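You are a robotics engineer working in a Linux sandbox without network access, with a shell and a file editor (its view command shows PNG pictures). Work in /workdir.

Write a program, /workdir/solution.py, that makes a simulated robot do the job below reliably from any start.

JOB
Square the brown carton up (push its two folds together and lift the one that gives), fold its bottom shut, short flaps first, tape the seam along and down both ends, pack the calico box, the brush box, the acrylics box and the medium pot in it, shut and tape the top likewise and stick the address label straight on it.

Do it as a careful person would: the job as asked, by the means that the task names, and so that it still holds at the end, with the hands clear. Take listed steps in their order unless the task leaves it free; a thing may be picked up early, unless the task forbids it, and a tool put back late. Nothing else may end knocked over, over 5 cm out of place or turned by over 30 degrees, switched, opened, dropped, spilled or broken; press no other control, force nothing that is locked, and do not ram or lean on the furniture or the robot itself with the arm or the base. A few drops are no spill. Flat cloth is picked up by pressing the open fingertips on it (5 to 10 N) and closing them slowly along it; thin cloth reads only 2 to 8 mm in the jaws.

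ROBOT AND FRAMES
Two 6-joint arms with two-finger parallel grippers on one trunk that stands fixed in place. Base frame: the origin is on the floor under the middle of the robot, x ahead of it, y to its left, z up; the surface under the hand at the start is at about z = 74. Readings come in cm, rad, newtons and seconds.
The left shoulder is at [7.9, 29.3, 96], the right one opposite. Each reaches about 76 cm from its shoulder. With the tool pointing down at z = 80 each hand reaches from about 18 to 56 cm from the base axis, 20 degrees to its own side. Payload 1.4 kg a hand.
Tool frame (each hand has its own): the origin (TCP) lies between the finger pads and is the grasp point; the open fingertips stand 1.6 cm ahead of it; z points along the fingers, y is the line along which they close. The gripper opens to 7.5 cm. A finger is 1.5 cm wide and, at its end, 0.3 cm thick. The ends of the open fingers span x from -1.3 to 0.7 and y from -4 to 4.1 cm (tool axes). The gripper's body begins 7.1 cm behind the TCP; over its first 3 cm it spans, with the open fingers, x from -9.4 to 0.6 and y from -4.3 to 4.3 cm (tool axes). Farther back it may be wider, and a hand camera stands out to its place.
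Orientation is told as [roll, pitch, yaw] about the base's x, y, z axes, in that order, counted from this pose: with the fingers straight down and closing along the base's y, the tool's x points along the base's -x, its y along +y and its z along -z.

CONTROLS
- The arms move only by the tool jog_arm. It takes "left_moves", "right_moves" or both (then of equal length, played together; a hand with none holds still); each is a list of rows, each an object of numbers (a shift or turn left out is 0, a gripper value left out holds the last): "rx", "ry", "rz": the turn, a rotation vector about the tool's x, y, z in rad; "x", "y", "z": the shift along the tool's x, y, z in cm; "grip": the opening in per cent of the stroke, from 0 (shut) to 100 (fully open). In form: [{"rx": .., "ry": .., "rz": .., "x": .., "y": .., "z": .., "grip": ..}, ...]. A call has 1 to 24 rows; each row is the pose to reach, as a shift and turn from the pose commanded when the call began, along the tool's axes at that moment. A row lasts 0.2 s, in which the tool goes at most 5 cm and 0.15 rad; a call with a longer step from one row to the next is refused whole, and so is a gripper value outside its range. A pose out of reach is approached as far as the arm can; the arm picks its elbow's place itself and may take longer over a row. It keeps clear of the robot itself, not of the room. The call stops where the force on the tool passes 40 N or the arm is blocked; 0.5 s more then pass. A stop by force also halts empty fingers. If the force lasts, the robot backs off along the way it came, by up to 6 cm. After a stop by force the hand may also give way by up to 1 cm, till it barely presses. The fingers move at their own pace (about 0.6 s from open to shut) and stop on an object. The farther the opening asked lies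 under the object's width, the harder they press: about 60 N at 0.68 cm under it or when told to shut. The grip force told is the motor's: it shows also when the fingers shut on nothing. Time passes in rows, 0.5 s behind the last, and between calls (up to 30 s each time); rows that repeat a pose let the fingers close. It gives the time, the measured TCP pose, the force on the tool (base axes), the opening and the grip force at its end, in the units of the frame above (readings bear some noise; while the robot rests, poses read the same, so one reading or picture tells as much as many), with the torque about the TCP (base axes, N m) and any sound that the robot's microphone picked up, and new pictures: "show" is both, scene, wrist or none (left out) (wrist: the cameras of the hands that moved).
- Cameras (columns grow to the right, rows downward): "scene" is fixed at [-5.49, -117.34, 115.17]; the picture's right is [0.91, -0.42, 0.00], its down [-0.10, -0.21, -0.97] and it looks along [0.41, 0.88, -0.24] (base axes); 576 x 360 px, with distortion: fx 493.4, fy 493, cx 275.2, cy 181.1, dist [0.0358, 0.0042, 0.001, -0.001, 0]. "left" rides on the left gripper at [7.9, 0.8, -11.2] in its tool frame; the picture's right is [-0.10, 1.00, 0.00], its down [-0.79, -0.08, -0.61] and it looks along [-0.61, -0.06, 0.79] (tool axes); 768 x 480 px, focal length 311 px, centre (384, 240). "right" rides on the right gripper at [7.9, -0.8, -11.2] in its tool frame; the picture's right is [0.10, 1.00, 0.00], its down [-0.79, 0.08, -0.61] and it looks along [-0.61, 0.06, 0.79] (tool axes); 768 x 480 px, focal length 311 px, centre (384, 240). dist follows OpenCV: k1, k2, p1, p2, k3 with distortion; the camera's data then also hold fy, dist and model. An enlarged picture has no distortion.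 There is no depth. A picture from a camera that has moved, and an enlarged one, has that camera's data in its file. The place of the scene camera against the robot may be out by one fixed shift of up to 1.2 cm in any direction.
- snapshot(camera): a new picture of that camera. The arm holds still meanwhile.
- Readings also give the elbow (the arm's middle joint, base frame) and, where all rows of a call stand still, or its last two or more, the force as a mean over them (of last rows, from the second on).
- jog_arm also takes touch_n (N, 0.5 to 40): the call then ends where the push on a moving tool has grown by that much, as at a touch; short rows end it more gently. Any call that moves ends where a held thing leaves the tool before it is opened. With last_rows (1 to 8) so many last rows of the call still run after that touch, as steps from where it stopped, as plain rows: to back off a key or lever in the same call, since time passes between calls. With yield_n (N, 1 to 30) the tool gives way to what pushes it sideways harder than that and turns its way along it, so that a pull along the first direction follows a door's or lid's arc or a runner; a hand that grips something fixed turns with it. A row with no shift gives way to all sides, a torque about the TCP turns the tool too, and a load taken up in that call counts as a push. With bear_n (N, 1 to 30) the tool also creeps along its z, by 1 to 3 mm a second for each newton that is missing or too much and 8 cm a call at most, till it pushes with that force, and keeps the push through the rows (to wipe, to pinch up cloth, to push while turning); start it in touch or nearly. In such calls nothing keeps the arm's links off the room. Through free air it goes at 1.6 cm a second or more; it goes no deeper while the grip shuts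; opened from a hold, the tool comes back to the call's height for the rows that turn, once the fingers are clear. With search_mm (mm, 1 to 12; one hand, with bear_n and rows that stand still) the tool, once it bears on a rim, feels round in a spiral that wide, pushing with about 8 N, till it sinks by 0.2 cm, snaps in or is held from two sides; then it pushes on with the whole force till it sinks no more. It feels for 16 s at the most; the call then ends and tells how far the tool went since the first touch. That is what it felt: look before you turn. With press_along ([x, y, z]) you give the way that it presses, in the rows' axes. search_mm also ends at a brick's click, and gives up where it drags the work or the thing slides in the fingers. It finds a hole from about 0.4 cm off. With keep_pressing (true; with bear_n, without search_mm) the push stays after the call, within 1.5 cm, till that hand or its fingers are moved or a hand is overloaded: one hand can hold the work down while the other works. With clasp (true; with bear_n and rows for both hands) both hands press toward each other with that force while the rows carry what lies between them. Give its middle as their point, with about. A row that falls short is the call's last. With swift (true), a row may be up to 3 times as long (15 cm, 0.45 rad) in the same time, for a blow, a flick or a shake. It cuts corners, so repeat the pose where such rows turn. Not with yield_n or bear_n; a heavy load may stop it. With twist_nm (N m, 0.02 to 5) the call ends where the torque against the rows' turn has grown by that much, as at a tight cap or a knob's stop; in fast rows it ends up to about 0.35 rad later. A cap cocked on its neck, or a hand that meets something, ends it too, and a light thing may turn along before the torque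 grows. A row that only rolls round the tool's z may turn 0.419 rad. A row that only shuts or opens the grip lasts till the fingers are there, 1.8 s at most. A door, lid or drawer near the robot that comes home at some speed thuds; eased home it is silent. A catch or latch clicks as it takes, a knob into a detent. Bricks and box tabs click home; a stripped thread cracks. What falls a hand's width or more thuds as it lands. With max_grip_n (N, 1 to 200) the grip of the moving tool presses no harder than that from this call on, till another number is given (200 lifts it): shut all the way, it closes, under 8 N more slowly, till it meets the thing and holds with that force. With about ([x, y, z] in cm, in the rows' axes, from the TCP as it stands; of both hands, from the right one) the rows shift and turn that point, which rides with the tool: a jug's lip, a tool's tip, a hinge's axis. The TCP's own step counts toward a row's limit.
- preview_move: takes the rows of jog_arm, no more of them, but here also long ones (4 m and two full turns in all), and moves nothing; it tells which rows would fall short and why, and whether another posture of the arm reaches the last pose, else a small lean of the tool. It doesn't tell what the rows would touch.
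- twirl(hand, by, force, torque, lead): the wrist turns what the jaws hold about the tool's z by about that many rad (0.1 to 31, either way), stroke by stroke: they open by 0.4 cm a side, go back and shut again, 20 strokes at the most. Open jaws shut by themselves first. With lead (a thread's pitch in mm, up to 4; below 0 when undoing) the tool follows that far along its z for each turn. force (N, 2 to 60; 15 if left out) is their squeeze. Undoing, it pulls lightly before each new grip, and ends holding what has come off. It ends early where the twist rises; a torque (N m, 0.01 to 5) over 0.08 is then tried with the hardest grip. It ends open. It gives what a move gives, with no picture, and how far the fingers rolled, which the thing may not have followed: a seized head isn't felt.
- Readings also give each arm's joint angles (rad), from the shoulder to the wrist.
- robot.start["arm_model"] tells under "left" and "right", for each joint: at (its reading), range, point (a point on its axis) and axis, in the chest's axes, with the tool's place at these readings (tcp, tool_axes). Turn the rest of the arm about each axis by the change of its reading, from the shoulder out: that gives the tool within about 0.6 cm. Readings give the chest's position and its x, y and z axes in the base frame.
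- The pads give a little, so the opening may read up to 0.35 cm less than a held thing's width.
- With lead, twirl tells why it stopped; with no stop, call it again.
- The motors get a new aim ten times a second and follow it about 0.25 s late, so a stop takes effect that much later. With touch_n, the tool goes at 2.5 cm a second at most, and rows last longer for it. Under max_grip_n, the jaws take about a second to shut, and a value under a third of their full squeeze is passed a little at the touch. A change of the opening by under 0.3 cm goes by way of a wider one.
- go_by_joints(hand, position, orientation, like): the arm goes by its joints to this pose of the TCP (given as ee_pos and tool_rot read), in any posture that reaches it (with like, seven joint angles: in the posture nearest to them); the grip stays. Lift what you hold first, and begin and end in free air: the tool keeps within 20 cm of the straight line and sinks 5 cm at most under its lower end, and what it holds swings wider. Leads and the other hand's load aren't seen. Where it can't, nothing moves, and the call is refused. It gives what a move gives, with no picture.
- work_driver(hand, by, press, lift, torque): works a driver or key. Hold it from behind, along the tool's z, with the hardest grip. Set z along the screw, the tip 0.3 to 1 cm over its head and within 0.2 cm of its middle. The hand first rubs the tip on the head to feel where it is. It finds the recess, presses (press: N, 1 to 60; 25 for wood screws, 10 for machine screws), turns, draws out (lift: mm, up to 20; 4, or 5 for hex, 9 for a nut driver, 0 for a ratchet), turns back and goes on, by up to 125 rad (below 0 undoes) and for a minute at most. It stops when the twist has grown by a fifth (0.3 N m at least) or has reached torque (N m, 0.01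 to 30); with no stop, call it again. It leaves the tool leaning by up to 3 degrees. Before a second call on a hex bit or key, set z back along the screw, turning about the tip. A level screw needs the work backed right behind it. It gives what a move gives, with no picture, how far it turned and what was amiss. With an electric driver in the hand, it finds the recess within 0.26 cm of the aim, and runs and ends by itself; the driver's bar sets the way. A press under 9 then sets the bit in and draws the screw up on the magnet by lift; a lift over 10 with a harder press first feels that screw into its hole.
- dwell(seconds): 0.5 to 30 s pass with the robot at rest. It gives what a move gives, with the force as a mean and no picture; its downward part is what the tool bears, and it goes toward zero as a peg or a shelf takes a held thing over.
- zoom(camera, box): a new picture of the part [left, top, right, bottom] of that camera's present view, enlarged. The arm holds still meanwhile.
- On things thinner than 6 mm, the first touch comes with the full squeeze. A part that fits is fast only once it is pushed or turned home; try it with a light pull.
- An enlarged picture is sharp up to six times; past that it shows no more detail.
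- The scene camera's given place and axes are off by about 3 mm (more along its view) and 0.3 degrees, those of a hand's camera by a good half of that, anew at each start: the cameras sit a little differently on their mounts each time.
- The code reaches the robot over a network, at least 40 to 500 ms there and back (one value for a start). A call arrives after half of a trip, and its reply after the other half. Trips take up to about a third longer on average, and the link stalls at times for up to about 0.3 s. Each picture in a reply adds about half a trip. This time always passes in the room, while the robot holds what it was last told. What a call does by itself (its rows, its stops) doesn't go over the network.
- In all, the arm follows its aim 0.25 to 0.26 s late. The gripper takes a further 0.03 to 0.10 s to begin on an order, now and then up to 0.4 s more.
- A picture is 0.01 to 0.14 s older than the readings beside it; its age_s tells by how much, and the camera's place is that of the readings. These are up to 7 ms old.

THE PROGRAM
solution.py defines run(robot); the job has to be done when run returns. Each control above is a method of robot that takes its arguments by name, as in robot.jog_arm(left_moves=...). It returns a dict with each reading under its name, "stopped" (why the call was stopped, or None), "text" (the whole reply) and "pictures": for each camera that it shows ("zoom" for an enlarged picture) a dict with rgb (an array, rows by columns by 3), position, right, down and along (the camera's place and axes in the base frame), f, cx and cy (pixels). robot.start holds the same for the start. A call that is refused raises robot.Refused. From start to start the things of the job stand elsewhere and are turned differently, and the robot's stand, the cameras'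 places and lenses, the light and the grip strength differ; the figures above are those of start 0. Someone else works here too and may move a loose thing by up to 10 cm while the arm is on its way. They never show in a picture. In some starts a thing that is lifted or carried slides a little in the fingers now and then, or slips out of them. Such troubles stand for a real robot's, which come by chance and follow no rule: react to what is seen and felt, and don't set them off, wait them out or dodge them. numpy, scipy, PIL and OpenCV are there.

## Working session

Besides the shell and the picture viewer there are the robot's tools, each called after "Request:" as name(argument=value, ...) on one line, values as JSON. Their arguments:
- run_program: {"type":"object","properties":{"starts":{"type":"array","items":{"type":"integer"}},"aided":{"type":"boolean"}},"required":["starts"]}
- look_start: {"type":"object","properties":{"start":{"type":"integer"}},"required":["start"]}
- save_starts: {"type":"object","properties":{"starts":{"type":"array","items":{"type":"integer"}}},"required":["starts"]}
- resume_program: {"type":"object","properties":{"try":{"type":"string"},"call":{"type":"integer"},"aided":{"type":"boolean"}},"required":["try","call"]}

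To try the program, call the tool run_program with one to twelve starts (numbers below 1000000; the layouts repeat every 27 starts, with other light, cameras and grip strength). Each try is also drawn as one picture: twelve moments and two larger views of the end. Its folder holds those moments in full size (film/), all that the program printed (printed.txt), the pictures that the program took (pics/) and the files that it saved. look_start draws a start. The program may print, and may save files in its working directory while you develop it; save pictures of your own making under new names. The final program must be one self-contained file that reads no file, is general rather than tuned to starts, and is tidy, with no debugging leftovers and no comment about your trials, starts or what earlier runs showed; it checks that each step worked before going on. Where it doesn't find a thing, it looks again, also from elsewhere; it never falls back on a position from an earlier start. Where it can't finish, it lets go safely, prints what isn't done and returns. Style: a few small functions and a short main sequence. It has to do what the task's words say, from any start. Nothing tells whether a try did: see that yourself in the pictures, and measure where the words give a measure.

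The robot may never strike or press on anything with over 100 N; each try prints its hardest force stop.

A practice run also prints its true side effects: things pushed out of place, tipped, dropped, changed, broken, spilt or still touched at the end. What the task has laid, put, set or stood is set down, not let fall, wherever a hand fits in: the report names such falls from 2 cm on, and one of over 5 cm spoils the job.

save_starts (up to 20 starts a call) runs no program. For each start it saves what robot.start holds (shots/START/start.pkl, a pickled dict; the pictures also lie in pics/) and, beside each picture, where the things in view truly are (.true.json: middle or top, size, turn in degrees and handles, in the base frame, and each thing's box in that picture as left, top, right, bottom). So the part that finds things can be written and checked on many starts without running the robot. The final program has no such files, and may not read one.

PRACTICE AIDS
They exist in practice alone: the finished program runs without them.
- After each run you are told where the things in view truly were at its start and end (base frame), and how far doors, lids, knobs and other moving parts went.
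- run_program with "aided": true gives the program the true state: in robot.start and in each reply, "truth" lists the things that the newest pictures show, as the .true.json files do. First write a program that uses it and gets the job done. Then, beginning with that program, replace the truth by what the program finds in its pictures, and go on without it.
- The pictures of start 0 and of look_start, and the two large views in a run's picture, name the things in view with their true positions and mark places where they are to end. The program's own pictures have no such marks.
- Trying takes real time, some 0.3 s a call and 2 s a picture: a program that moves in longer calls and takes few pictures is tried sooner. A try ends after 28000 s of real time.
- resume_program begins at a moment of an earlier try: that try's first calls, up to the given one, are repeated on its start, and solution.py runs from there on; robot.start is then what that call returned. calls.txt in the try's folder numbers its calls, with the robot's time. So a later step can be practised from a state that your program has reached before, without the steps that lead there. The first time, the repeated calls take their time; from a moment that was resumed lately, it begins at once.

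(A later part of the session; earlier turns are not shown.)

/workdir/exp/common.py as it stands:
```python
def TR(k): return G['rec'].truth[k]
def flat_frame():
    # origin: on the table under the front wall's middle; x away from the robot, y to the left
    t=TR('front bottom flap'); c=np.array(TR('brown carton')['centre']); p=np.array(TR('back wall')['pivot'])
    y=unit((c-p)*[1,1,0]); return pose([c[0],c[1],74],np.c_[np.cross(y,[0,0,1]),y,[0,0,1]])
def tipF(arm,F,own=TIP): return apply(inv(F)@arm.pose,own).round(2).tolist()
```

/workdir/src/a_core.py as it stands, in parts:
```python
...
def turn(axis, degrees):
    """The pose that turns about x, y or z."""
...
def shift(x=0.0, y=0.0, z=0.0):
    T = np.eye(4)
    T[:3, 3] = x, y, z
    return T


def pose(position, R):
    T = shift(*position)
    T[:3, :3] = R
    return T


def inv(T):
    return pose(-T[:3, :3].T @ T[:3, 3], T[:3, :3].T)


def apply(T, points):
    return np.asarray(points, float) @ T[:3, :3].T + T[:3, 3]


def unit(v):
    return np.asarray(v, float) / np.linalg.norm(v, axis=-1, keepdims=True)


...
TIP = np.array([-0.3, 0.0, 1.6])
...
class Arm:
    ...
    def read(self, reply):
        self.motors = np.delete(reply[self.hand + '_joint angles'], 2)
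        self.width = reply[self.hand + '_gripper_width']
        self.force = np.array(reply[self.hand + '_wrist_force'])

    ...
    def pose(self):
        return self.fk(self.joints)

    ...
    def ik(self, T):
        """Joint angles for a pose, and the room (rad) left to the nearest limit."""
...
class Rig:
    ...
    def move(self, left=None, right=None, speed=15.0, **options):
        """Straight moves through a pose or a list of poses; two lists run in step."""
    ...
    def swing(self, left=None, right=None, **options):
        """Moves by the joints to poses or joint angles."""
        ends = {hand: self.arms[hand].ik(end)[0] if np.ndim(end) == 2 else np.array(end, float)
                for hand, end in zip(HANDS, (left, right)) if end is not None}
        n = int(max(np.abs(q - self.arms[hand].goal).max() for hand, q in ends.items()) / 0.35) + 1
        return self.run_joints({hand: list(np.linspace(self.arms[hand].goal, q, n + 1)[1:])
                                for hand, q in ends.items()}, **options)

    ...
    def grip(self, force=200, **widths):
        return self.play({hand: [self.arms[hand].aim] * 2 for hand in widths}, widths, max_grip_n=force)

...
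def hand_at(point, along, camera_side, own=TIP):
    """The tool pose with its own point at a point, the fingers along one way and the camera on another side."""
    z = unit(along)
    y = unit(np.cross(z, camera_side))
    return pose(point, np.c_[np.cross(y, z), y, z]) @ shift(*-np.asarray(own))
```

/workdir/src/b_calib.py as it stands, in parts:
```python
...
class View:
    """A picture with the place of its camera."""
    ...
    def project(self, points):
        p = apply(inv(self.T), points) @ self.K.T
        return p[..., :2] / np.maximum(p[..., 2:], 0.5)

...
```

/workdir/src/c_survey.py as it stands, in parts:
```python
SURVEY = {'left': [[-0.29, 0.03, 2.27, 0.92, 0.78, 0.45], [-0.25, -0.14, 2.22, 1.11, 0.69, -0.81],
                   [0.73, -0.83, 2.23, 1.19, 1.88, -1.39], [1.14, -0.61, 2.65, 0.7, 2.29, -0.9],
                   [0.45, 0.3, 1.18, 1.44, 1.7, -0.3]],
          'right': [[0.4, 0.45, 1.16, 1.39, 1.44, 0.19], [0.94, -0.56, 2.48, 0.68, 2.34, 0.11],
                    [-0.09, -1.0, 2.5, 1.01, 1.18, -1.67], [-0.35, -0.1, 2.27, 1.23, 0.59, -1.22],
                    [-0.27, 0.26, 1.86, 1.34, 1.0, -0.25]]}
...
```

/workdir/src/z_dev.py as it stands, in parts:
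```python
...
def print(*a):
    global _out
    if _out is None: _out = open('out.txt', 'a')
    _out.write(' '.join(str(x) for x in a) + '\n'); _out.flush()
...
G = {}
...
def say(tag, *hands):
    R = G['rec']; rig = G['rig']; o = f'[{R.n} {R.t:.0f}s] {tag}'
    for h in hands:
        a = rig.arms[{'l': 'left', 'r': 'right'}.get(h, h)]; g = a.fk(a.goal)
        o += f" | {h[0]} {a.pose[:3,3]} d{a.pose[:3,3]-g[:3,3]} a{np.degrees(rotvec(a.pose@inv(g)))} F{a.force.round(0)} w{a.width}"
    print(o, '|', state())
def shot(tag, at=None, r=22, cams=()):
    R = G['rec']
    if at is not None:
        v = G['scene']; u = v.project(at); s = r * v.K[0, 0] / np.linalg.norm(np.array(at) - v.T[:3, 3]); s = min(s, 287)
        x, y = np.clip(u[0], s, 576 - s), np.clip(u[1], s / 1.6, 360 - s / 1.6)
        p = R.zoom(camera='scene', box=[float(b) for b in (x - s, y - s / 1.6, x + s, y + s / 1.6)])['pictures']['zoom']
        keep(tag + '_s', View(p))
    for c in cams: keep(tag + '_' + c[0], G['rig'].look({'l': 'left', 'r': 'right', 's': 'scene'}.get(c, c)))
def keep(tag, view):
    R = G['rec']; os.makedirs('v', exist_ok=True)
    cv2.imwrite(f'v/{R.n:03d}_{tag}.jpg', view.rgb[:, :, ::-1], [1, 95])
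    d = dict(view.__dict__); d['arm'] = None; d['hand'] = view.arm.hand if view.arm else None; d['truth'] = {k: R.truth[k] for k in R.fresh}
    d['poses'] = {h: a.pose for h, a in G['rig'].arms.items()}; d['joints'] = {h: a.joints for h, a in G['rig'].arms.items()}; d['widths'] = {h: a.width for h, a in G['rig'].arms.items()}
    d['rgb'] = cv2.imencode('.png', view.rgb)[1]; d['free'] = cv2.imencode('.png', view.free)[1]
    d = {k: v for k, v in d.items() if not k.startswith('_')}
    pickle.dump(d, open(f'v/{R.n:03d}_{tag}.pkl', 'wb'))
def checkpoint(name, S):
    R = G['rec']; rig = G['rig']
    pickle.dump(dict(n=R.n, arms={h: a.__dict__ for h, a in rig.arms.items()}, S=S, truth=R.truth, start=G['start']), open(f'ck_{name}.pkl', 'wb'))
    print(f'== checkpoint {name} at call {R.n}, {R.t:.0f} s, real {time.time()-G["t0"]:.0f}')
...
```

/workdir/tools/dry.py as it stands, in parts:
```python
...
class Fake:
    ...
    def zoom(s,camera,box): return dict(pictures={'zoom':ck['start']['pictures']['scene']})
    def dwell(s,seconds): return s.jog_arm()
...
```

View /workdir/tmp/a.png

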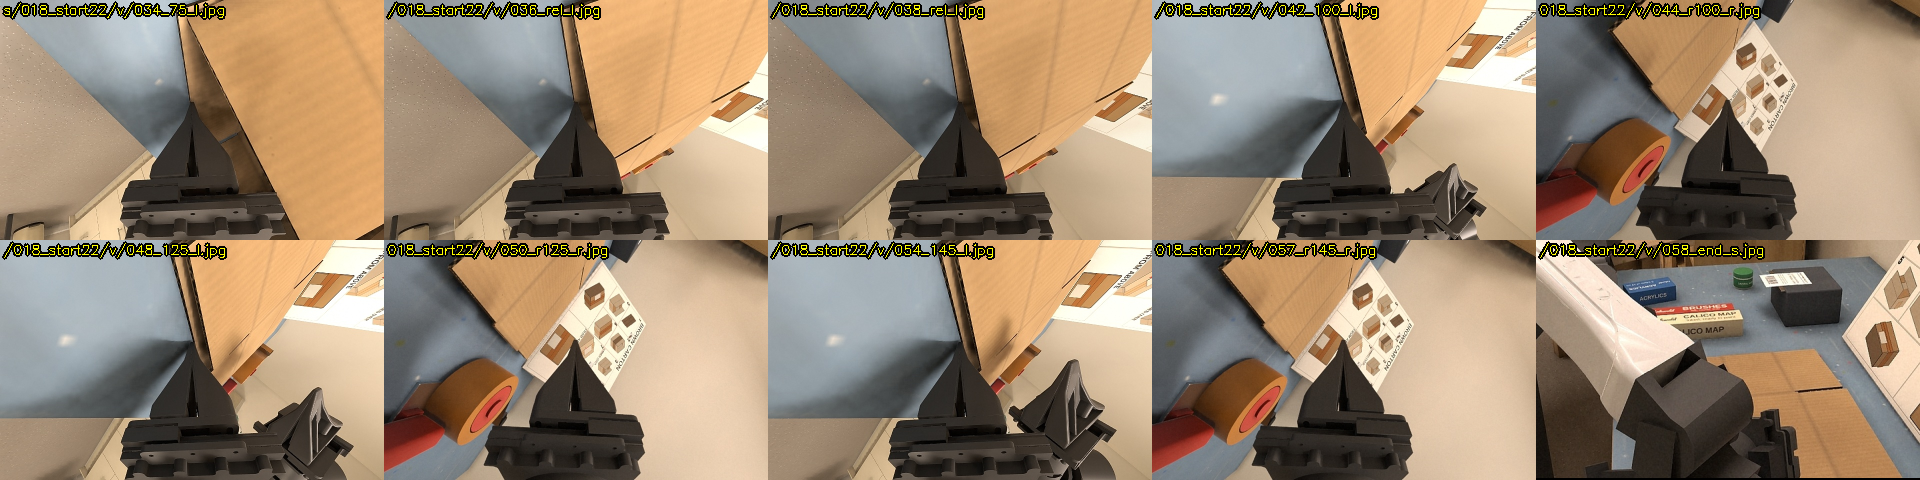

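```bash
cd /workdir && cat > exp/e11.py <<'E'
def experiment(rig,S):
    F=S['F']; at=apply(F,[0,-5,8]); X,Y,Z=F[:3,:3].T
    al=[0.4,0.66,-0.64]; cs=[-1,0,0]; T=F@hand_at([0,0,0],al,cs); own=TIP+[0,-np.sign(T[2,1])*1.3,0]
    R=lambda y,z,x=-9.5: F@hand_at([x,y,z],al,cs,own)
    def arc(a,r):
        a=np.radians(a); return R(-10.9-r*np.cos(a)-0.2*np.sin(a),0.35+r*np.sin(a))
    rig.move(left=F@hand_at([-11.5,2,1.1],[0.8,-0.55,-1],[0,1,0]),speed=8)
    rig.move(right=[arc(a,13.3) for a in range(25,111,5)],speed=8); shot('110',cams='r'); say('110','l','r')
    checkpoint('110',S); cur=110
    for top in(110,135,155):
        rig.move(right=[arc(a,13.3 if top==110 else 11) for a in range(cur,top+1,5)],speed=8); shot(f'{top}',cams='r'); say(f'{top}','l','r')
        own=TIP; cur=top-65
        for k in range(2):
            if not rig.move(right=[arc(a,11) for a in range(top-20-15*k,cur-1,-5)],speed=10,hold=4): break
        rig.grip(right=0); shot(f'r{top}',cams='r'); say(f'back','l','r')
        checkpoint(f'r{top}',S)
    shot('end',at,28); say('')
E
./mk exp/e11.py runs/017_start22/ck_25.pkl
```

```text
03:53:52
end 51 calls 0 s real 0 cpu 1
```

Request:
resume_program(try="017_start22", call=32, aided=true)

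```text
start 22: the program ran to its end; ended at 75 s after 19 calls; force stops 1, the hardest at 41 N; side effects: kit carton back bottom is still touched; kit carton right bottom is still touched; picture: runs/019_start22/film.png
truly, at the start (base frame, cm): brown carton middle [47.9, -12.0, 74.2], turned -74.0 degrees; calico box middle [40.2, 4.0, 75.8], turned 16.0 degrees; brown carton inside top [43.8, -13.2, 81.8], turned -74.0 degrees; brush box middle [38.2, 10.7, 75.0], turned 16.0 degrees; acrylics box middle [27.9, 18.3, 75.7], turned -150.0 degrees; medium pot middle [46.8, 27.6, 75.9], turned 43.0 degrees; address label middle [56.1, 14.8, 81.5], turned -74.0 degrees; brown carton left bottom flap middle [39.0, -10.9, 74.8], turned to 0.0 degrees (shut 90.0, open 0.0); brown carton front bottom flap middle [39.6, -14.4, 74.2], turned to 0.0 degrees (shut 90.0, open 0.0); brown carton left wall middle [46.9, -8.7, 74.8], turned to 2.0 degrees (shut 90.0, open 0.0); brown carton back bottom flap middle [43.7, -28.8, 75.1], turned to 0.0 degrees (shut 90.0, open 0.0); label feeder middle [59.8, 15.8, 77.7], turned -74.0 degrees; brown carton left top flap middle [54.8, -6.4, 74.8], turned to 0.0 degrees (shut 90.0, open 0.0); brown carton right bottom flap middle [45.1, -32.1, 74.4], turned to -0.0 degrees (shut 90.0, open 0.0); brown carton back wall middle [52.0, -26.4, 75.1], turned to 178.0 degrees (shut 90.0, open 0.0); brown carton front top flap middle [56.2, -9.7, 74.2], turned to 0.0 degrees (shut 90.0, open 0.0)
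truly, at the end (base frame, cm): brown carton middle [53.2, -5.2, 76.0], turned -95.0 degrees; calico box middle [40.2, 14.3, 75.8], turned 15.0 degrees; brown carton inside top [48.9, -3.6, 83.5], turned -95.0 degrees; medium pot middle [46.8, 27.6, 75.9], turned 43.0 degrees; address label middle [56.9, 15.9, 81.5], turned -72.0 degrees; brown carton right bottom flap middle [43.4, -21.4, 82.2], turned to -11.7 degrees (shut 90.0, open 0.0); brown carton back bottom flap middle [43.5, -15.5, 85.3], turned to 16.5 degrees (shut 90.0, open 0.0); brown carton front bottom flap middle [44.6, -4.5, 75.9], turned to 1.1 degrees (shut 90.0, open 0.0); brown carton right wall middle [51.5, -21.6, 82.9], turned to 33.6 degrees (shut 90.0, open 0.0); brown carton back wall middle [51.9, -16.1, 86.6], turned to 146.4 degrees (shut 90.0, open 0.0); brown carton left bottom flap middle [45.4, 1.0, 79.5], turned to 0.7 degrees (shut 90.0, open 0.0); brown carton right top flap middle [59.7, -22.4, 83.1], turned to -0.0 degrees (shut 90.0, open 0.0); brown carton back top flap middle [60.5, -16.9, 86.8], turned to 0.0 degrees (shut 90.0, open 0.0); brown carton left wall middle [53.6, 0.3, 79.7], turned to 33.6 degrees (shut 90.0, open 0.0); brown carton front top flap middle [61.8, -6.0, 76.2], turned to -0.4 degrees (shut 90.0, open 0.0); brown carton left top flap middle [61.8, -0.6, 79.8], turned to 1.5 degrees (shut 90.0, open 0.0)
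truly, parts that move: brown carton left bottom flap turns from 90 (shut) to 0 (open) degrees: 0 at the start, -0.6 to 1 on the way, 0.7 at the end; brown carton front bottom flap turns from 90 (shut) to 0 (open) degrees: 0 at the start, -1 to 4.8 on the way, 1.1 at the end; brown carton left wall turns from 90 (shut) to 0 (open) degrees: 2 at the start, 2 to 106.6 on the way, 33.6 at the end; brown carton back bottom flap turns from 90 (shut) to 0 (open) degrees: 0 at the start, 0 to 16.6 on the way, 16.5 at the end; brown carton left top flap turns from 90 (shut) to 0 (open) degrees: 0 at the start, 0 to 1.5 on the way, 1.5 at the end; brown carton right bottom flap turns from 90 (shut) to 0 (open) degrees: -0 at the start, -11.7 to 6.2 on the way, -11.7 at the end; brown carton back wall turns from 90 (shut) to 0 (open) degrees: 178 at the start, 73.4 to 178 on the way, 146.4 at the end; brown carton front top flap turns from 90 (shut) to 0 (open) degrees: 0 at the start, -0.4 to 0.3 on the way, -0.4 at the end
```

```bash
cd /workdir && ./show 4 384
```

```text
03:55:10
## runs/019_start22
[35 50s] 110 | l [ 35.  -12.6  76. ] d[-0.3  0.1 -0.2] a[ 1.9 -1.5 -1.7] F[ 0. -0. 14.] w0.0 | r [ 40.2 -21.4  89.1] d[ 0.5 -0.2  0.4] a[ 0.3 -2.  -0.3] F[ 2. -2.  1.] w2.28 | C[48.6, -12.1, 74.2] y-76 t1 W 107 73 107 B l0 r6 f0 b3 T l0? r-0 f0 b0?
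== checkpoint 110 at call 35, 50 s, real 7
[37 51s] 110 | l [ 35.  -12.5  76. ] d[-0.2  0.1 -0.1] a[ 2.  -1.6 -1.7] F[-1.  0. 14.] w0.0 | r [ 40.2 -21.4  89.1] d[ 0.5 -0.2  0.3] a[ 0.3 -1.6 -0.6] F[ 1. -2.  1.] w2.28 | C[48.6, -12.1, 74.2] y-76 t1 W 107 73 107 B l0 r6 f0 b3 T l0? r-0 f0 b0?
[40 56s] back | l [ 34.9 -12.6  76. ] d[-0.4  0.  -0.1] a[ 2.1 -1.8 -1.8] F[-0.  0. 14.] w0.0 | r [ 43.7 -34.8  84.6] d[ 0.3 -0.9  1.5] a[ 2.  -0.9 -2.4] F[-0. -4.  5.] w2.11 | C[48.6, -12.0, 74.2] y-76 t0 W 44 136 44 B l0 r-4 f-1 b9 T l0? r-0 f0? b0
== checkpoint r110 at call 40, 56 s, real 14
[42 61s] 135 | l [ 34.8 -11.4  75.7] d[-0.4  1.2 -0.5] a[ 4.9 -2.2 -1.1] F[-2.  0. 14.] w0.0 | r [ 38.4 -21.4  85.5] d[-0.7 -2.5  2.5] a[ 1.3  3.  -4.6] F[-11. -26.  26.] w1.82 | C[48.2, -2.1, 74.2] y-90 t1 W 53 127 53 B l-1 r-4 f5 b11 T l0? r-0 f0? b0
[45 66s] back | l [ 34.8 -11.5  75.7] d[-0.4  1.1 -0.5] a[ 4.9 -2.4 -1.2] F[-1.  0. 15.] w0.0 | r [ 42.  -29.1  86.7] d[-0.3  1.   1. ] a[ 4.3  1.  -0.6] F[-2.  2.  1.] w1.29 | C[51.8, -7.0, 75.9] y-90 t9 W 31 149 31 B l-0 r-11 f1 b15 T l0? r-0 f0? b0
== checkpoint r135 at call 45, 66 s, real 28
   [46] !! stopped in row 18 (right hand): the force on the tool passed its limit at 41 N (the readings are from after the stop); the commanded pose is now the measured one
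[47 70s] 155 | l [ 35.  -11.5  76.1] d[-0.2  1.1 -0.1] a[ 4.8 -3.1 -0.8] F[-0.  1.  1.] w0.0 | r [ 37.8 -20.2  84.7] d[0. 0. 0.] a[0. 0. 0.] F[-2. -2.  0.] w1.45 | C[50.2, -0.4, 74.4] y-97 t1 W 44 136 44 B l1 r-8 f1 b14 T l0? r-0 f0? b0
[50 75s] back | l [ 35.  -11.5  76.1] d[-0.2  1.1 -0.1] a[ 4.8 -3.1 -0.8] F[-1.  0.  0.] w0.0 | r [ 41.1 -26.   87. ] d[-0.1  0.4  0.7] a[1.8 1.2 0.1] F[-2.  1. -0.] w1.22 | C[53.2, -5.2, 76.0] y-95 t9 W 34 146 34 B l1 r-12 f1 b16 T l0? r-0 f0? b0
== checkpoint r155 at call 50, 75 s, real 42
[51 75s]  | C[53.2, -5.2, 76.0] y-95 t9 W 34 146 34 B l1 r-12 f1 b16 T l0? r-0 f0? b0
end 51 calls 75 s real 43 cpu 1
```

View /workdir/tmp/a.png

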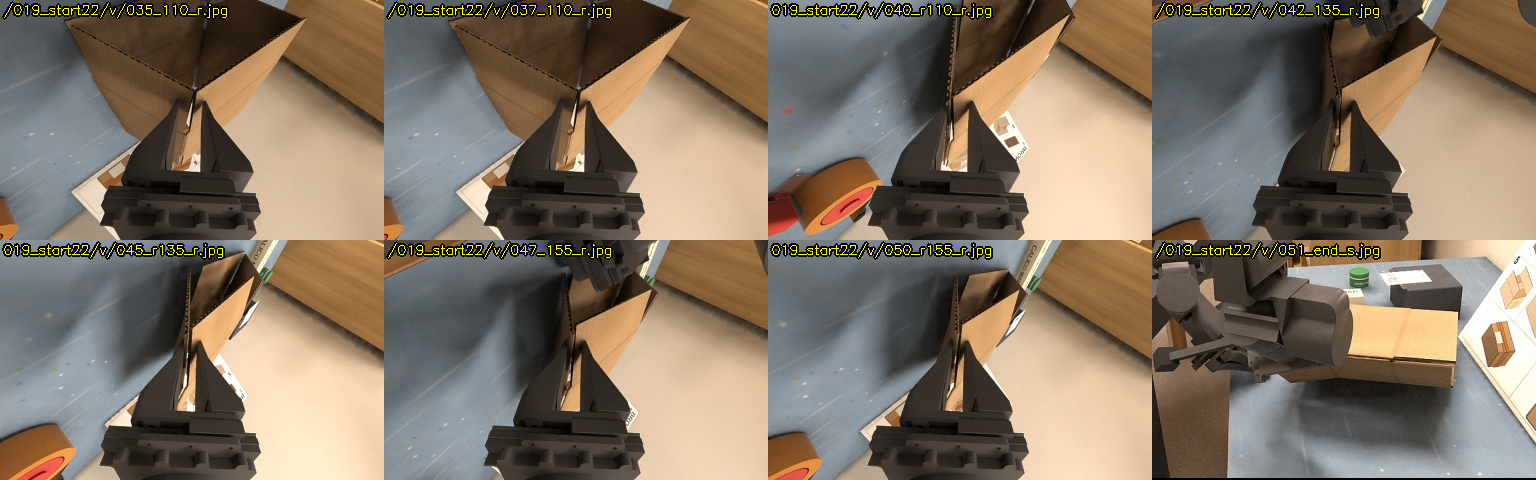

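```bash
cd /workdir && cat > exp/e12.py <<'E'
def experiment(rig,S):
    F=S['F']; at=apply(F,[0,-5,8]); X,Y,Z=F[:3,:3].T
    al=[0.5,0.7,-0.5]; cs=[-1,0,0]
    R=lambda y,z,x=-4: F@hand_at([x,y,z],al,cs)
    def arc(a,r):
        a=np.radians(a); return R(-11.3-r*np.cos(a)-0.6*np.sin(a),0.35+r*np.sin(a)-0.6*np.cos(a))
    T=rig.right.pose@shift(z=-8)
    while rig.move(right=T,speed=10,hold=4): pass
    shot('rel',cams='r'); say('released','l','r')
    rig.left.push=0*Z
    L=lambda x,y,z: F@hand_at([x,y,z],[0.9,-0.6,-0.8],[0,1,0])
    rig.move(left=[L(-12,1,3),L(-9.3,-1,3),L(-9.3,-1,1.2)],speed=8); rig.left.push=-12*Z; rig.move(left=L(-9.3,-1,1.)); shot('pin',cams='r'); say('pin','l')
    checkpoint('rel',S)
    rig.move(right=R(-26,18),grips=dict(right=0))
    for top in(125,145):
        a0=180-TR('back wall')['now']
        rig.move(right=[arc(a0-25,12)])
        rig.move(right=[arc(a,12) for a in range(int(a0)-20,top+1,5)],speed=8); shot(f'{top}',cams='r'); say(f'{top}','l','r')
        checkpoint(f'{top}',S)
        rig.move(right=[arc(a,12) for a in range(top,40,-5)],speed=10,hold=4); shot(f'r{top}',cams='r'); say(f'back','l','r')
        checkpoint(f'r{top}',S)
    rig.robot.dwell(seconds=10); shot('end',at,28); say('')
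E
./mk exp/e12.py runs/019_start22/ck_110.pkl
```

```text
03:55:24
   [41] !! limit right [-0.53, 1.13, 0.6, 1.53, 0.51, -0.74]
[44 0s] 125 | l [ 38.3 -15.   76.2] d[ 0
end 54 calls 0 s real 0 cpu 1
```

Request:
resume_program(try="019_start22", call=35, aided=true)

```text
start 22: the program ran to its end; ended at 95 s after 19 calls; force stops 0; side effects: kit carton front bottom is still touched; picture: runs/020_start22/film.png
truly, at the start (base frame, cm): brown carton middle [47.9, -12.0, 74.2], turned -74.0 degrees; calico box middle [40.2, 4.0, 75.8], turned 16.0 degrees; brown carton inside top [43.8, -13.2, 81.8], turned -74.0 degrees; brush box middle [38.2, 10.7, 75.0], turned 16.0 degrees; acrylics box middle [27.9, 18.3, 75.7], turned -150.0 degrees; medium pot middle [46.8, 27.6, 75.9], turned 43.0 degrees; address label middle [56.1, 14.8, 81.5], turned -74.0 degrees; brown carton left bottom flap middle [39.0, -10.9, 74.8], turned to 0.0 degrees (shut 90.0, open 0.0); brown carton front bottom flap middle [39.6, -14.4, 74.2], turned to 0.0 degrees (shut 90.0, open 0.0); brown carton left wall middle [46.9, -8.7, 74.8], turned to 2.0 degrees (shut 90.0, open 0.0); brown carton back bottom flap middle [43.7, -28.8, 75.1], turned to 0.0 degrees (shut 90.0, open 0.0); label feeder middle [59.8, 15.8, 77.7], turned -74.0 degrees; brown carton left top flap middle [54.8, -6.4, 74.8], turned to 0.0 degrees (shut 90.0, open 0.0); brown carton right bottom flap middle [45.1, -32.1, 74.4], turned to -0.0 degrees (shut 90.0, open 0.0); brown carton back wall middle [52.0, -26.4, 75.1], turned to 178.0 degrees (shut 90.0, open 0.0); brown carton front top flap middle [56.2, -9.7, 74.2], turned to 0.0 degrees (shut 90.0, open 0.0)
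truly, at the end (base frame, cm): brown carton middle [48.7, -11.9, 74.2], turned -76.0 degrees; brown carton inside top [44.6, -12.9, 81.8], turned -76.0 degrees; medium pot middle [46.8, 27.6, 75.9], turned 43.0 degrees; address label middle [56.1, 14.8, 81.5], turned -74.0 degrees; brown carton front bottom flap middle [40.3, -14.1, 74.2], turned to -0.0 degrees (shut 90.0, open 0.0); brown carton right bottom flap middle [43.8, -25.9, 81.7], turned to 1.5 degrees (shut 90.0, open 0.0); brown carton right wall middle [51.8, -24.0, 81.7], turned to 80.3 degrees (shut 90.0, open 0.0); brown carton left bottom flap middle [38.2, -4.4, 81.8], turned to 0.4 degrees (shut 90.0, open 0.0); brown carton back bottom flap middle [40.9, -16.5, 89.3], turned to 1.0 degrees (shut 90.0, open 0.0); brown carton left wall middle [46.2, -2.3, 81.8], turned to 80.3 degrees (shut 90.0, open 0.0); brown carton right top flap middle [59.8, -21.9, 81.7], turned to -0.0 degrees (shut 90.0, open 0.0); brown carton back wall middle [49.3, -14.3, 89.3], turned to 99.7 degrees (shut 90.0, open 0.0); brown carton front top flap middle [57.0, -9.7, 74.2], turned to 0.2 degrees (shut 90.0, open 0.0); red tape gun middle [62.5, -49.0, 76.9], turned 26.0 degrees; brown carton left top flap middle [54.2, -0.2, 81.8], turned to 0.0 degrees (shut 90.0, open 0.0); brown carton back top flap middle [57.7, -12.2, 89.3], turned to 0.0 degrees (shut 90.0, open 0.0)
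truly, parts that move: brown carton left bottom flap turns from 90 (shut) to 0 (open) degrees: 0 at the start, 0 to 0.4 on the way, 0.4 at the end; brown carton front bottom flap turns from 90 (shut) to 0 (open) degrees: 0 at the start, -0.8 to 0.5 on the way, -0 at the end; brown carton left wall turns from 90 (shut) to 0 (open) degrees: 2 at the start, 2 to 135 on the way, 80.3 at the end; brown carton back bottom flap turns from 90 (shut) to 0 (open) degrees: 0 at the start, 0 to 2.6 on the way, 1 at the end; brown carton left top flap turns from 90 (shut) to 0 (open) degrees: 0 at the start, 0 to 0 on the way, 0 at the end; brown carton right bottom flap turns from 90 (shut) to 0 (open) degrees: -0 at the start, -0 to 6.2 on the way, 1.5 at the end; brown carton back wall turns from 90 (shut) to 0 (open) degrees: 178 at the start, 45 to 178 on the way, 99.7 at the end; brown carton front top flap turns from 90 (shut) to 0 (open) degrees: 0 at the start, 0 to 0.3 on the way, 0.2 at the end
```

```bash
cd /workdir && ./show 4 384
```

```text
03:56:42
## runs/020_start22
[37 52s] released | l [ 35.  -12.5  76. ] d[-0.3  0.1 -0.2] a[ 2.  -1.6 -1.7] F[-2. -0. 14.] w0.0 | r [ 38.2 -27.5  94.2] d[-0.2 -0.1  0.1] a[-0.2  0.3 -0.3] F[-1.  1. -2.] w2.28 | C[48.6, -12.1, 74.2] y-76 t0 W 44 136 44 B l0 r1 f-0 b1 T l0 r-0? f0? b0
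[40 57s] pin | l [ 38.4 -15.1  75.9] d[ 0.3 -0.2  0.1] a[ 1.1 -0.1 -1.6] F[-3.  2. 14.] w0.0 | C[48.6, -12.1, 74.2] y-76 t0 W 44 136 44 B l0 r1 f-0 b1 T l0 r-0? f0? b0
== checkpoint rel at call 40, 57 s, real 9
[44 66s] 125 | l [ 38.4 -15.   75.9] d[ 0.4 -0.1  0. ] a[ 1.3 -0.2 -1.5] F[-3.  2. 14.] w0.0 | r [ 44.9 -19.7  85.2] d[ 0.2 -0.5 -0.1] a[-0.7 -1.2 -0.4] F[ 3. -3. -0.] w0.0 | C[48.6, -12.1, 74.2] y-76 t0 W 121 59 121 B l0 r1 f-0 b1 T l0? r-0 f0? b0
== checkpoint 125 at call 44, 66 s, real 19
[46 71s] back | l [ 38.4 -15.1  75.9] d[ 0.3 -0.2  0. ] a[ 1.3 -0.3 -1.6] F[-2.  2. 14.] w0.0 | r [ 48.8 -33.7  83.2] d[-0.1  0.1  0.1] a[0.6 0.1 0.1] F[-1.  1.  0.] w0.0 | C[48.6, -12.1, 74.2] y-76 t0? W 60 120 60 B l0 r1 f-0 b1 T l0 r-0 f0? b0
== checkpoint r125 at call 46, 71 s, real 24
[49 78s] 145 | l [ 38.5 -15.   76. ] d[ 0.4 -0.1  0.1] a[ 1.3 -0.4 -1.4] F[-2.  2. 13.] w0.0 | r [ 44.3 -17.2  83.4] d[ 0.5 -1.   0.8] a[ 0.4 -0.2 -1.7] F[-2. -9.  7.] w0.0 | C[48.7, -11.9, 74.2] y-76 t0 W 135 45 135 B l0 r2 f-0 b1 T l0? r-0 f0? b0
== checkpoint 145 at call 49, 78 s, real 31
[52 84s] back | l [ 38.4 -15.   75.9] d[ 0.4 -0.1 -0. ] a[ 1.4 -0.3 -1.4] F[-3.  3. 14.] w0.0 | r [ 48.9 -34.   83.3] d[-0.  -0.2  0.2] a[ 0.6 -0.2 -0.4] F[-0.  2. -1.] w0.0 | C[48.7, -11.9, 74.2] y-76 t0 W 80 100 80 B l0 r2 f-0 b1 T l0? r-0 f0? b0?
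== checkpoint r145 at call 52, 84 s, real 37
[54 95s]  | C[48.7, -11.9, 74.2] y-76 t0 W 80 100 80 B l0 r2 f-0 b1 T l0? r-0 f0 b0?
end 54 calls 95 s real 45 cpu 1
```

View /workdir/tmp/a.png

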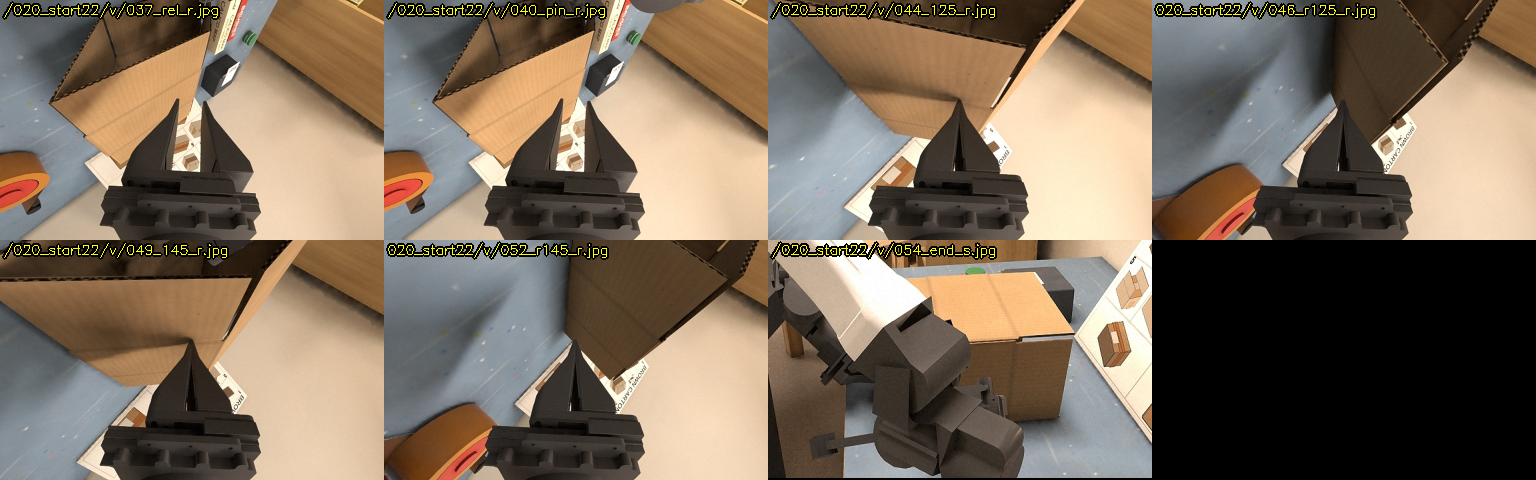

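```bash
cd /workdir && cat > exp/e13.py <<'E'
def cam_at(arm,eye,target):
    best=None
    for a in range(0,360,20):
        z=unit(np.subtract(target,eye)); x=unit(np.cross(z,[np.cos(np.radians(a)),np.sin(np.radians(a)),0]))
        T=pose(eye,np.c_[x,np.cross(z,x),z])@turn('x',-24)@inv(arm.camera); q,room=arm.ik(T)
        low=apply(T,[[0,4,1.6],[0,-4,1.6],[-9.4,5,-7],[-9.4,-5,-7]])
        if low[:,2].min()<82: room-=5
        if best is None or room>best[0]: best=room,T
    print('room',best[0]); return best[1]
def experiment(rig,S):
    F=S['F']@shift(0.7); at=apply(F,[0,-5,8]); X,Y,Z=F[:3,:3].T
    al=[0.5,0.7,-0.5]; cs=[-1,0,0]
    R=lambda y,z,x=-4: F@hand_at([x,y,z],al,cs)
    def arc(a,r):
        a=np.radians(a); return R(-11.3-r*np.cos(a)-0.6*np.sin(a),0.35+r*np.sin(a)-0.6*np.cos(a))
    rig.move(right=[arc(a,12) for a in range(50,144,5)],speed=8); rig.robot.dwell(seconds=20); say('held','r')
    rig.move(right=[arc(a,12) for a in range(140,60,-5)],speed=8,hold=4); shot('r',cams='r'); say(f'back','l','r')
    checkpoint('sq',S)
    def flap(a,r=6):
        s,c=np.sin(np.radians(a)),np.cos(np.radians(a)); h=np.radians(55-0.4*a)
        return F@hand_at([-4.45-r*c,-12.3+r*s,6],[np.cos(h),np.sin(h),-0.55],[0,1,0])
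    rig.move(right=flap(-25))
    for top in (90,150):
        rig.move(right=[flap(a) for a in range(0,top+1,10)],speed=6); shot(f'{top}',cams='r'); say(f'{top}','r')
        rig.move(right=[flap(a) for a in range(top,-1,-10)],speed=6); shot(f'b{top}',cams='r'); say(f'back','r')
    checkpoint('fl',S)
    rig.move(right=[shift(-3,-5,3)@flap(0),shift(-3,-8,15)@flap(0)])
    for i,(e,t) in enumerate((((52,-52,103),(63,-48,78)),((58,-40,98),(68,-45,78)),((60,-58,96),(69,-46,78)))):
        rig.swing(right=cam_at(rig.right,e,t),hold=4,grips=dict(right=7.5)); shot(f'gun{i}',cams='r')
        v=View(G['start']['pictures']['right'],rig.right); u=v.project([70,-44,78])
        p=rig.robot.zoom(camera='right',box=[float(b) for b in np.clip([u[0]-112,u[1]-70,u[0]+112,u[1]+70],0,[768,480]*2)])['pictures']['zoom']; keep(f'gunz{i}',View(p,rig.right))
    rig.swing(right=SURVEY['right'][3],hold=3); shot('gun',[65,-47,77],16)
E
./mk exp/e13.py runs/020_start22/ck_r145.pkl
```

```text
03:57:21
room 0.5220734040280535
room 0.6752398022949566
room 0.04081784544286293
   [76] !! limit right [-0.36, 0.86, 1.0, 0.82, 1.06, -2.05]
end 80 calls 0 s real 0 cpu 1
```

Request:
resume_program(try="020_start22", call=52, aided=true)

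```text
start 22: the program ran to its end; ended at 136 s after 17 calls; force stops 0; side effects: kit carton front bottom is still touched; picture: runs/021_start22/film.png
truly, at the start (base frame, cm): brown carton middle [47.9, -12.0, 74.2], turned -74.0 degrees; calico box middle [40.2, 4.0, 75.8], turned 16.0 degrees; brown carton inside top [43.8, -13.2, 81.8], turned -74.0 degrees; brush box middle [38.2, 10.7, 75.0], turned 16.0 degrees; acrylics box middle [27.9, 18.3, 75.7], turned -150.0 degrees; medium pot middle [46.8, 27.6, 75.9], turned 43.0 degrees; address label middle [56.1, 14.8, 81.5], turned -74.0 degrees; brown carton left bottom flap middle [39.0, -10.9, 74.8], turned to 0.0 degrees (shut 90.0, open 0.0); brown carton front bottom flap middle [39.6, -14.4, 74.2], turned to 0.0 degrees (shut 90.0, open 0.0); brown carton left wall middle [46.9, -8.7, 74.8], turned to 2.0 degrees (shut 90.0, open 0.0); brown carton back bottom flap middle [43.7, -28.8, 75.1], turned to 0.0 degrees (shut 90.0, open 0.0); label feeder middle [59.8, 15.8, 77.7], turned -74.0 degrees; brown carton left top flap middle [54.8, -6.4, 74.8], turned to 0.0 degrees (shut 90.0, open 0.0); brown carton right bottom flap middle [45.1, -32.1, 74.4], turned to -0.0 degrees (shut 90.0, open 0.0); brown carton back wall middle [52.0, -26.4, 75.1], turned to 178.0 degrees (shut 90.0, open 0.0); brown carton front top flap middle [56.2, -9.7, 74.2], turned to 0.0 degrees (shut 90.0, open 0.0)
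truly, at the end (base frame, cm): brown carton middle [50.4, -9.5, 74.2], turned -69.0 degrees; calico box middle [40.1, 4.1, 75.8], turned 17.0 degrees; brown carton inside top [46.4, -10.9, 81.8], turned -69.0 degrees; brush box middle [38.2, 10.7, 75.0], turned 16.0 degrees; acrylics box middle [27.9, 18.3, 75.7], turned -150.0 degrees; brown carton front bottom flap middle [42.3, -12.5, 74.2], turned to -0.0 degrees (shut 90.0, open 0.0); brown carton right bottom flap middle [46.5, -22.8, 81.8], turned to 0.9 degrees (shut 90.0, open 0.0); brown carton left bottom flap middle [38.7, -1.9, 81.9], turned to 0.4 degrees (shut 90.0, open 0.0); brown carton back bottom flap middle [42.3, -12.5, 89.5], turned to 0.9 degrees (shut 90.0, open 0.0); brown carton right wall middle [54.3, -20.0, 81.9], turned to 89.7 degrees (shut 90.0, open 0.0); brown carton left wall middle [46.4, 1.0, 81.9], turned to 89.7 degrees (shut 90.0, open 0.0); brown carton back wall middle [50.4, -9.5, 89.5], turned to 90.3 degrees (shut 90.0, open 0.0); brown carton front top flap middle [58.4, -6.4, 74.3], turned to 1.3 degrees (shut 90.0, open 0.0); brown carton right top flap middle [62.0, -17.1, 81.8], turned to -0.0 degrees (shut 90.0, open 0.0); brown carton left top flap middle [54.2, 3.8, 81.9], turned to 1.1 degrees (shut 90.0, open 0.0); brown carton back top flap middle [58.5, -6.5, 89.6], turned to -1.3 degrees (shut 90.0, open 0.0)
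truly, parts that move: brown carton left bottom flap turns from 90 (shut) to 0 (open) degrees: 0 at the start, 0 to 0.4 on the way, 0.4 at the end; brown carton front bottom flap turns from 90 (shut) to 0 (open) degrees: 0 at the start, -2.6 to 0.5 on the way, -0 at the end; brown carton left wall turns from 90 (shut) to 0 (open) degrees: 2 at the start, 2 to 135 on the way, 89.7 at the end; brown carton back bottom flap turns from 90 (shut) to 0 (open) degrees: 0 at the start, 0 to 2.6 on the way, 0.9 at the end; brown carton left top flap turns from 90 (shut) to 0 (open) degrees: 0 at the start, 0 to 6.3 on the way, 1.1 at the end; brown carton right bottom flap turns from 90 (shut) to 0 (open) degrees: -0 at the start, -0 to 7.1 on the way, 0.9 at the end; brown carton back wall turns from 90 (shut) to 0 (open) degrees: 178 at the start, 45 to 178 on the way, 90.3 at the end; brown carton front top flap turns from 90 (shut) to 0 (open) degrees: 0 at the start, 0 to 1.3 on the way, 1.3 at the end
```

```bash
cd /workdir && ./show 4 480
```

```text
03:59:17
## runs/021_start22
[54 110s] held | r [ 44.7 -17.2  83.5] d[ 0.1 -0.7  0.2] a[-0.3  0.3 -1. ] F[-1. -7.  5.] w0.0 | C[48.7, -11.8, 74.2] y-75 t0 W 135 45 135 B l0 r2 f-0 b1 T l0? r-0 f0? b0
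[56 114s] back | l [ 38.7 -14.9  75.9] d[ 0.6 -0.   0.1] a[ 1.5 -0.7 -1.1] F[-2.  2. 14.] w0.0 | r [ 48.4 -30.5  85.7] d[-0.2 -0.1  0. ] a[-0.1  0.4 -0. ] F[-2.  2.  0.] w0.0 | C[48.7, -11.8, 74.2] y-75 t0 W 93 87 93 B l0 r2 f-0 b1 T l-0 r-0 f0? b0?
== checkpoint sq at call 56, 114 s, real 25
   [58] !! right hand out of reach, approached as far as the arm can: row 12 (row 12: the arm would meet the other arm; short by 0.7 cm and 0.035 rad) / the left forearm leant on something, up to 5 N
[59 120s] 90 | r [ 40.8 -20.9  79.6] d[-4.  -1.3 -1.2] a[3.7 6.3 5.8] F[-7. -9.  3.] w0.0 | C[50.2, -9.7, 74.3] y-70 t1? W 127 53 127 B l0 r7 f-3 b1 T l6 r-0 f0? b-2
   [60] !! the left forearm leant on something, up to 4 N
[61 124s] back | r [ 41.  -29.2  81.4] d[-0.3 -1.5  0.4] a[ 2.8 -0.4  4.5] F[-1.  2.  2.] w0.0 | C[50.3, -9.5, 74.2] y-70 t0 W 93 87 93 B l0 r2 f-0 b1 T l1? r-0 f1 b-1?
   [62] !! right hand out of reach, approached as far as the arm can: row 11 (row 11: the arm would meet the other arm; short by 1.1 cm and 0.052 rad) / the left forearm leant on something, up to 11 N
[63 126s] 150 | r [ 41.7 -20.8  80.5] d[-8.7 -0.3 -0.2] a[12.4  6.6 25.2] F[ -3. -13.  -2.] w0.0 | C[50.4, -9.5, 74.2] y-69 t0 W 90 90 90 B l0 r1 f-0 b1 T l1? r-0 f1 b-1?
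   [64] !! right hand out of reach, approached as far as the arm can: row 16 (row 16: joint 4 at its end (1 is at the shoulder); short by 0.7 cm and 0.035 rad) / the left forearm leant on something, up to 11 N
[65 131s] back | r [ 37.6 -30.7  80.7] d[-3.7 -3.  -0.2] a[10.7  0.2 21.7] F[-2.  1.  1.] w0.0 | C[50.4, -9.5, 74.2] y-69 t0 W 90 90 90 B l0 r1 f-0 b1 T l1? r-0 f1 b-1?
== checkpoint fl at call 65, 131 s, real 42
   [66] !! right hand out of reach, approached as far as the arm can: row 1 (row 1: joint 4 at its end (1 is at the shoulder); short by 2.1 cm and 0.035 rad)
room 0.5220734040280535
   [67] !! stopped in row 17 (right hand): the arm was blocked (hand on something outside); the commanded pose is now the measured one
Traceback (most recent call last):
  File "solution.py", line 525, in run
    experiment(rig, S)
    ~~~~~~~~~~^^^^^^^^
  File "solution.py", line 566, in experiment
    p=rig.robot.zoom(camera='right',box=[float(b) for b in np.clip([u[0]-112,u[1]-70,u[0]+112,u[1]+70],0,[768,480]*2)])['pictures']['zoom']; keep(f'gunz{i}',View(p,rig.right))
      ~~~~~~~~~~~~~~^^^^^^^^^^^^^^^^^^^^^^^^^^^^^^^^^^^^^^^^^^^^^^^^^^^^^^^^^^^^^^^^^^^^^^^^^^^^^^^^^^^^^^^^^^^^^^^^^^^
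  File "solution.py", line 473, in call
    r = getattr(s.r, k)(**kw); s.note(r)
Refused: the box must be [left, top, right, bottom]

end 69 calls 136 s real 47 cpu 1
```

View /workdir/tmp/a.png

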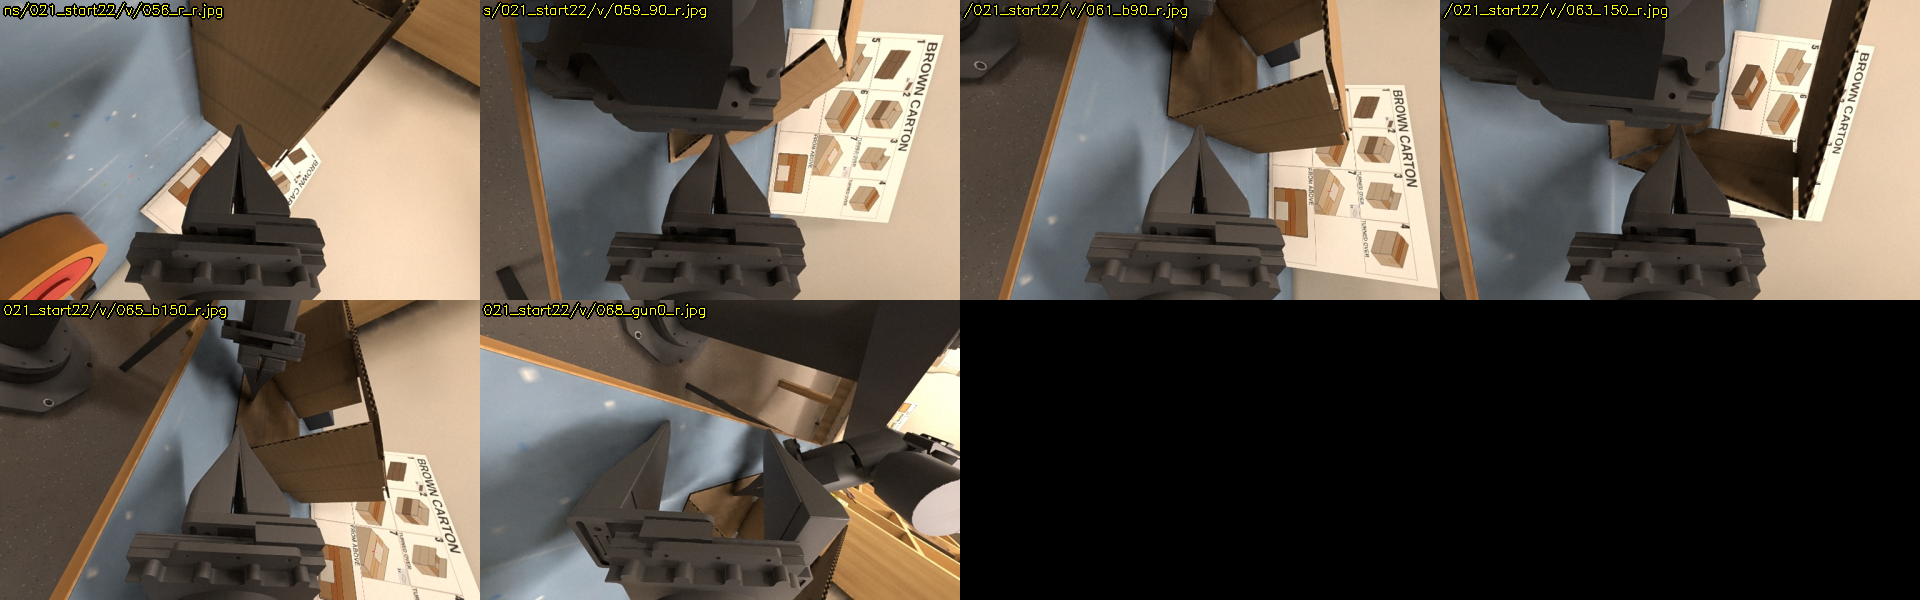

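```bash
cd /workdir && python3 - <<'E'
s=open('exp/e13.py').read()
i=s.index('def experiment'); open('exp/common.py','a').write(s[:i]+'''def zoomw(tag,arm,at,s=112):
    v=View(G['start']['pictures'][arm.hand],arm); u=v.project(at); u=np.clip(u,[s,s/1.6],[768-s,480-s/1.6])
    p=G['rec'].zoom(camera=arm.hand,box=[float(b) for b in (u[0]-s,u[1]-s/1.6,u[0]+s,u[1]+s/1.6)])['pictures']['zoom']; keep(tag,View(p,arm))
''')
E
cat > exp/e13.py <<'E'
def experiment(rig,S):
    F=S['F']@shift(0.7); at=apply(F,[0,-5,8]); X,Y,Z=F[:3,:3].T
    def flap(a,r=6):
        s,c=np.sin(np.radians(a)),np.cos(np.radians(a)); h=np.radians(np.clip(10+0.45*a,0,68))
        return F@hand_at([-4.8-r*c-0.5*s,-6,15.5-r*s+0.5*c],[np.sin(h),0,-np.cos(h)],[0,-1,0])
    rig.move(right=[shift(0,-3,10)@rig.right.pose,flap(-35)])
    for top in (90,140):
        rig.move(right=[flap(a) for a in range(0,top-49,10)],speed=6,hold=3); shot(f'{top}',cams='r'); say(f'{top-50}','r')
        rig.move(right=[flap(a) for a in range(top-40,top+1,10)],speed=6,hold=3); shot(f'{top}',cams='r'); say(f'{top}','r')
        rig.move(right=[flap(a) for a in range(top,-11,-10)],speed=8); shot(f'b{top}',cams='r'); say(f'back','r')
    rig.move(right=[flap(a) for a in range(0,141,10)],speed=8); rig.robot.dwell(seconds=30); say('held','r')
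    rig.move(right=[flap(a) for a in range(top,-31,-10)],speed=8); shot(f'b{top}',cams='r'); say(f'back','r')
    checkpoint('fl',S)
    rig.move(right=[shift(0,-15,5)@flap(-30)])
    for i,(e,t) in enumerate((((52,-52,103),(63,-48,78)),((58,-40,98),(68,-45,78)),((59,-57,97),(69,-46,78)))):
        rig.swing(right=cam_at(rig.right,e,t),hold=4,grips=dict(right=7.5)); shot(f'gun{i}',cams='r'); zoomw(f'gunz{i}',rig.right,[70,-44,78])
    rig.swing(right=SURVEY['right'][3],hold=3); shot('gun',[65,-47,77],16)
E
./mk exp/e13.py runs/021_start22/ck_sq.pkl
```

```text
03:59:43
   [57] !! limit right [-0.23, 0.7, 1.06, 1.52, 0.8, -0.98]
[59 0s] 40 | r [ 40.2 -20.7  87.4] d[-0.
room 0.5220734040280535
room 0.6752398022949566
room 0.17690109159273015
end 87 calls 0 s real 0 cpu 1
```

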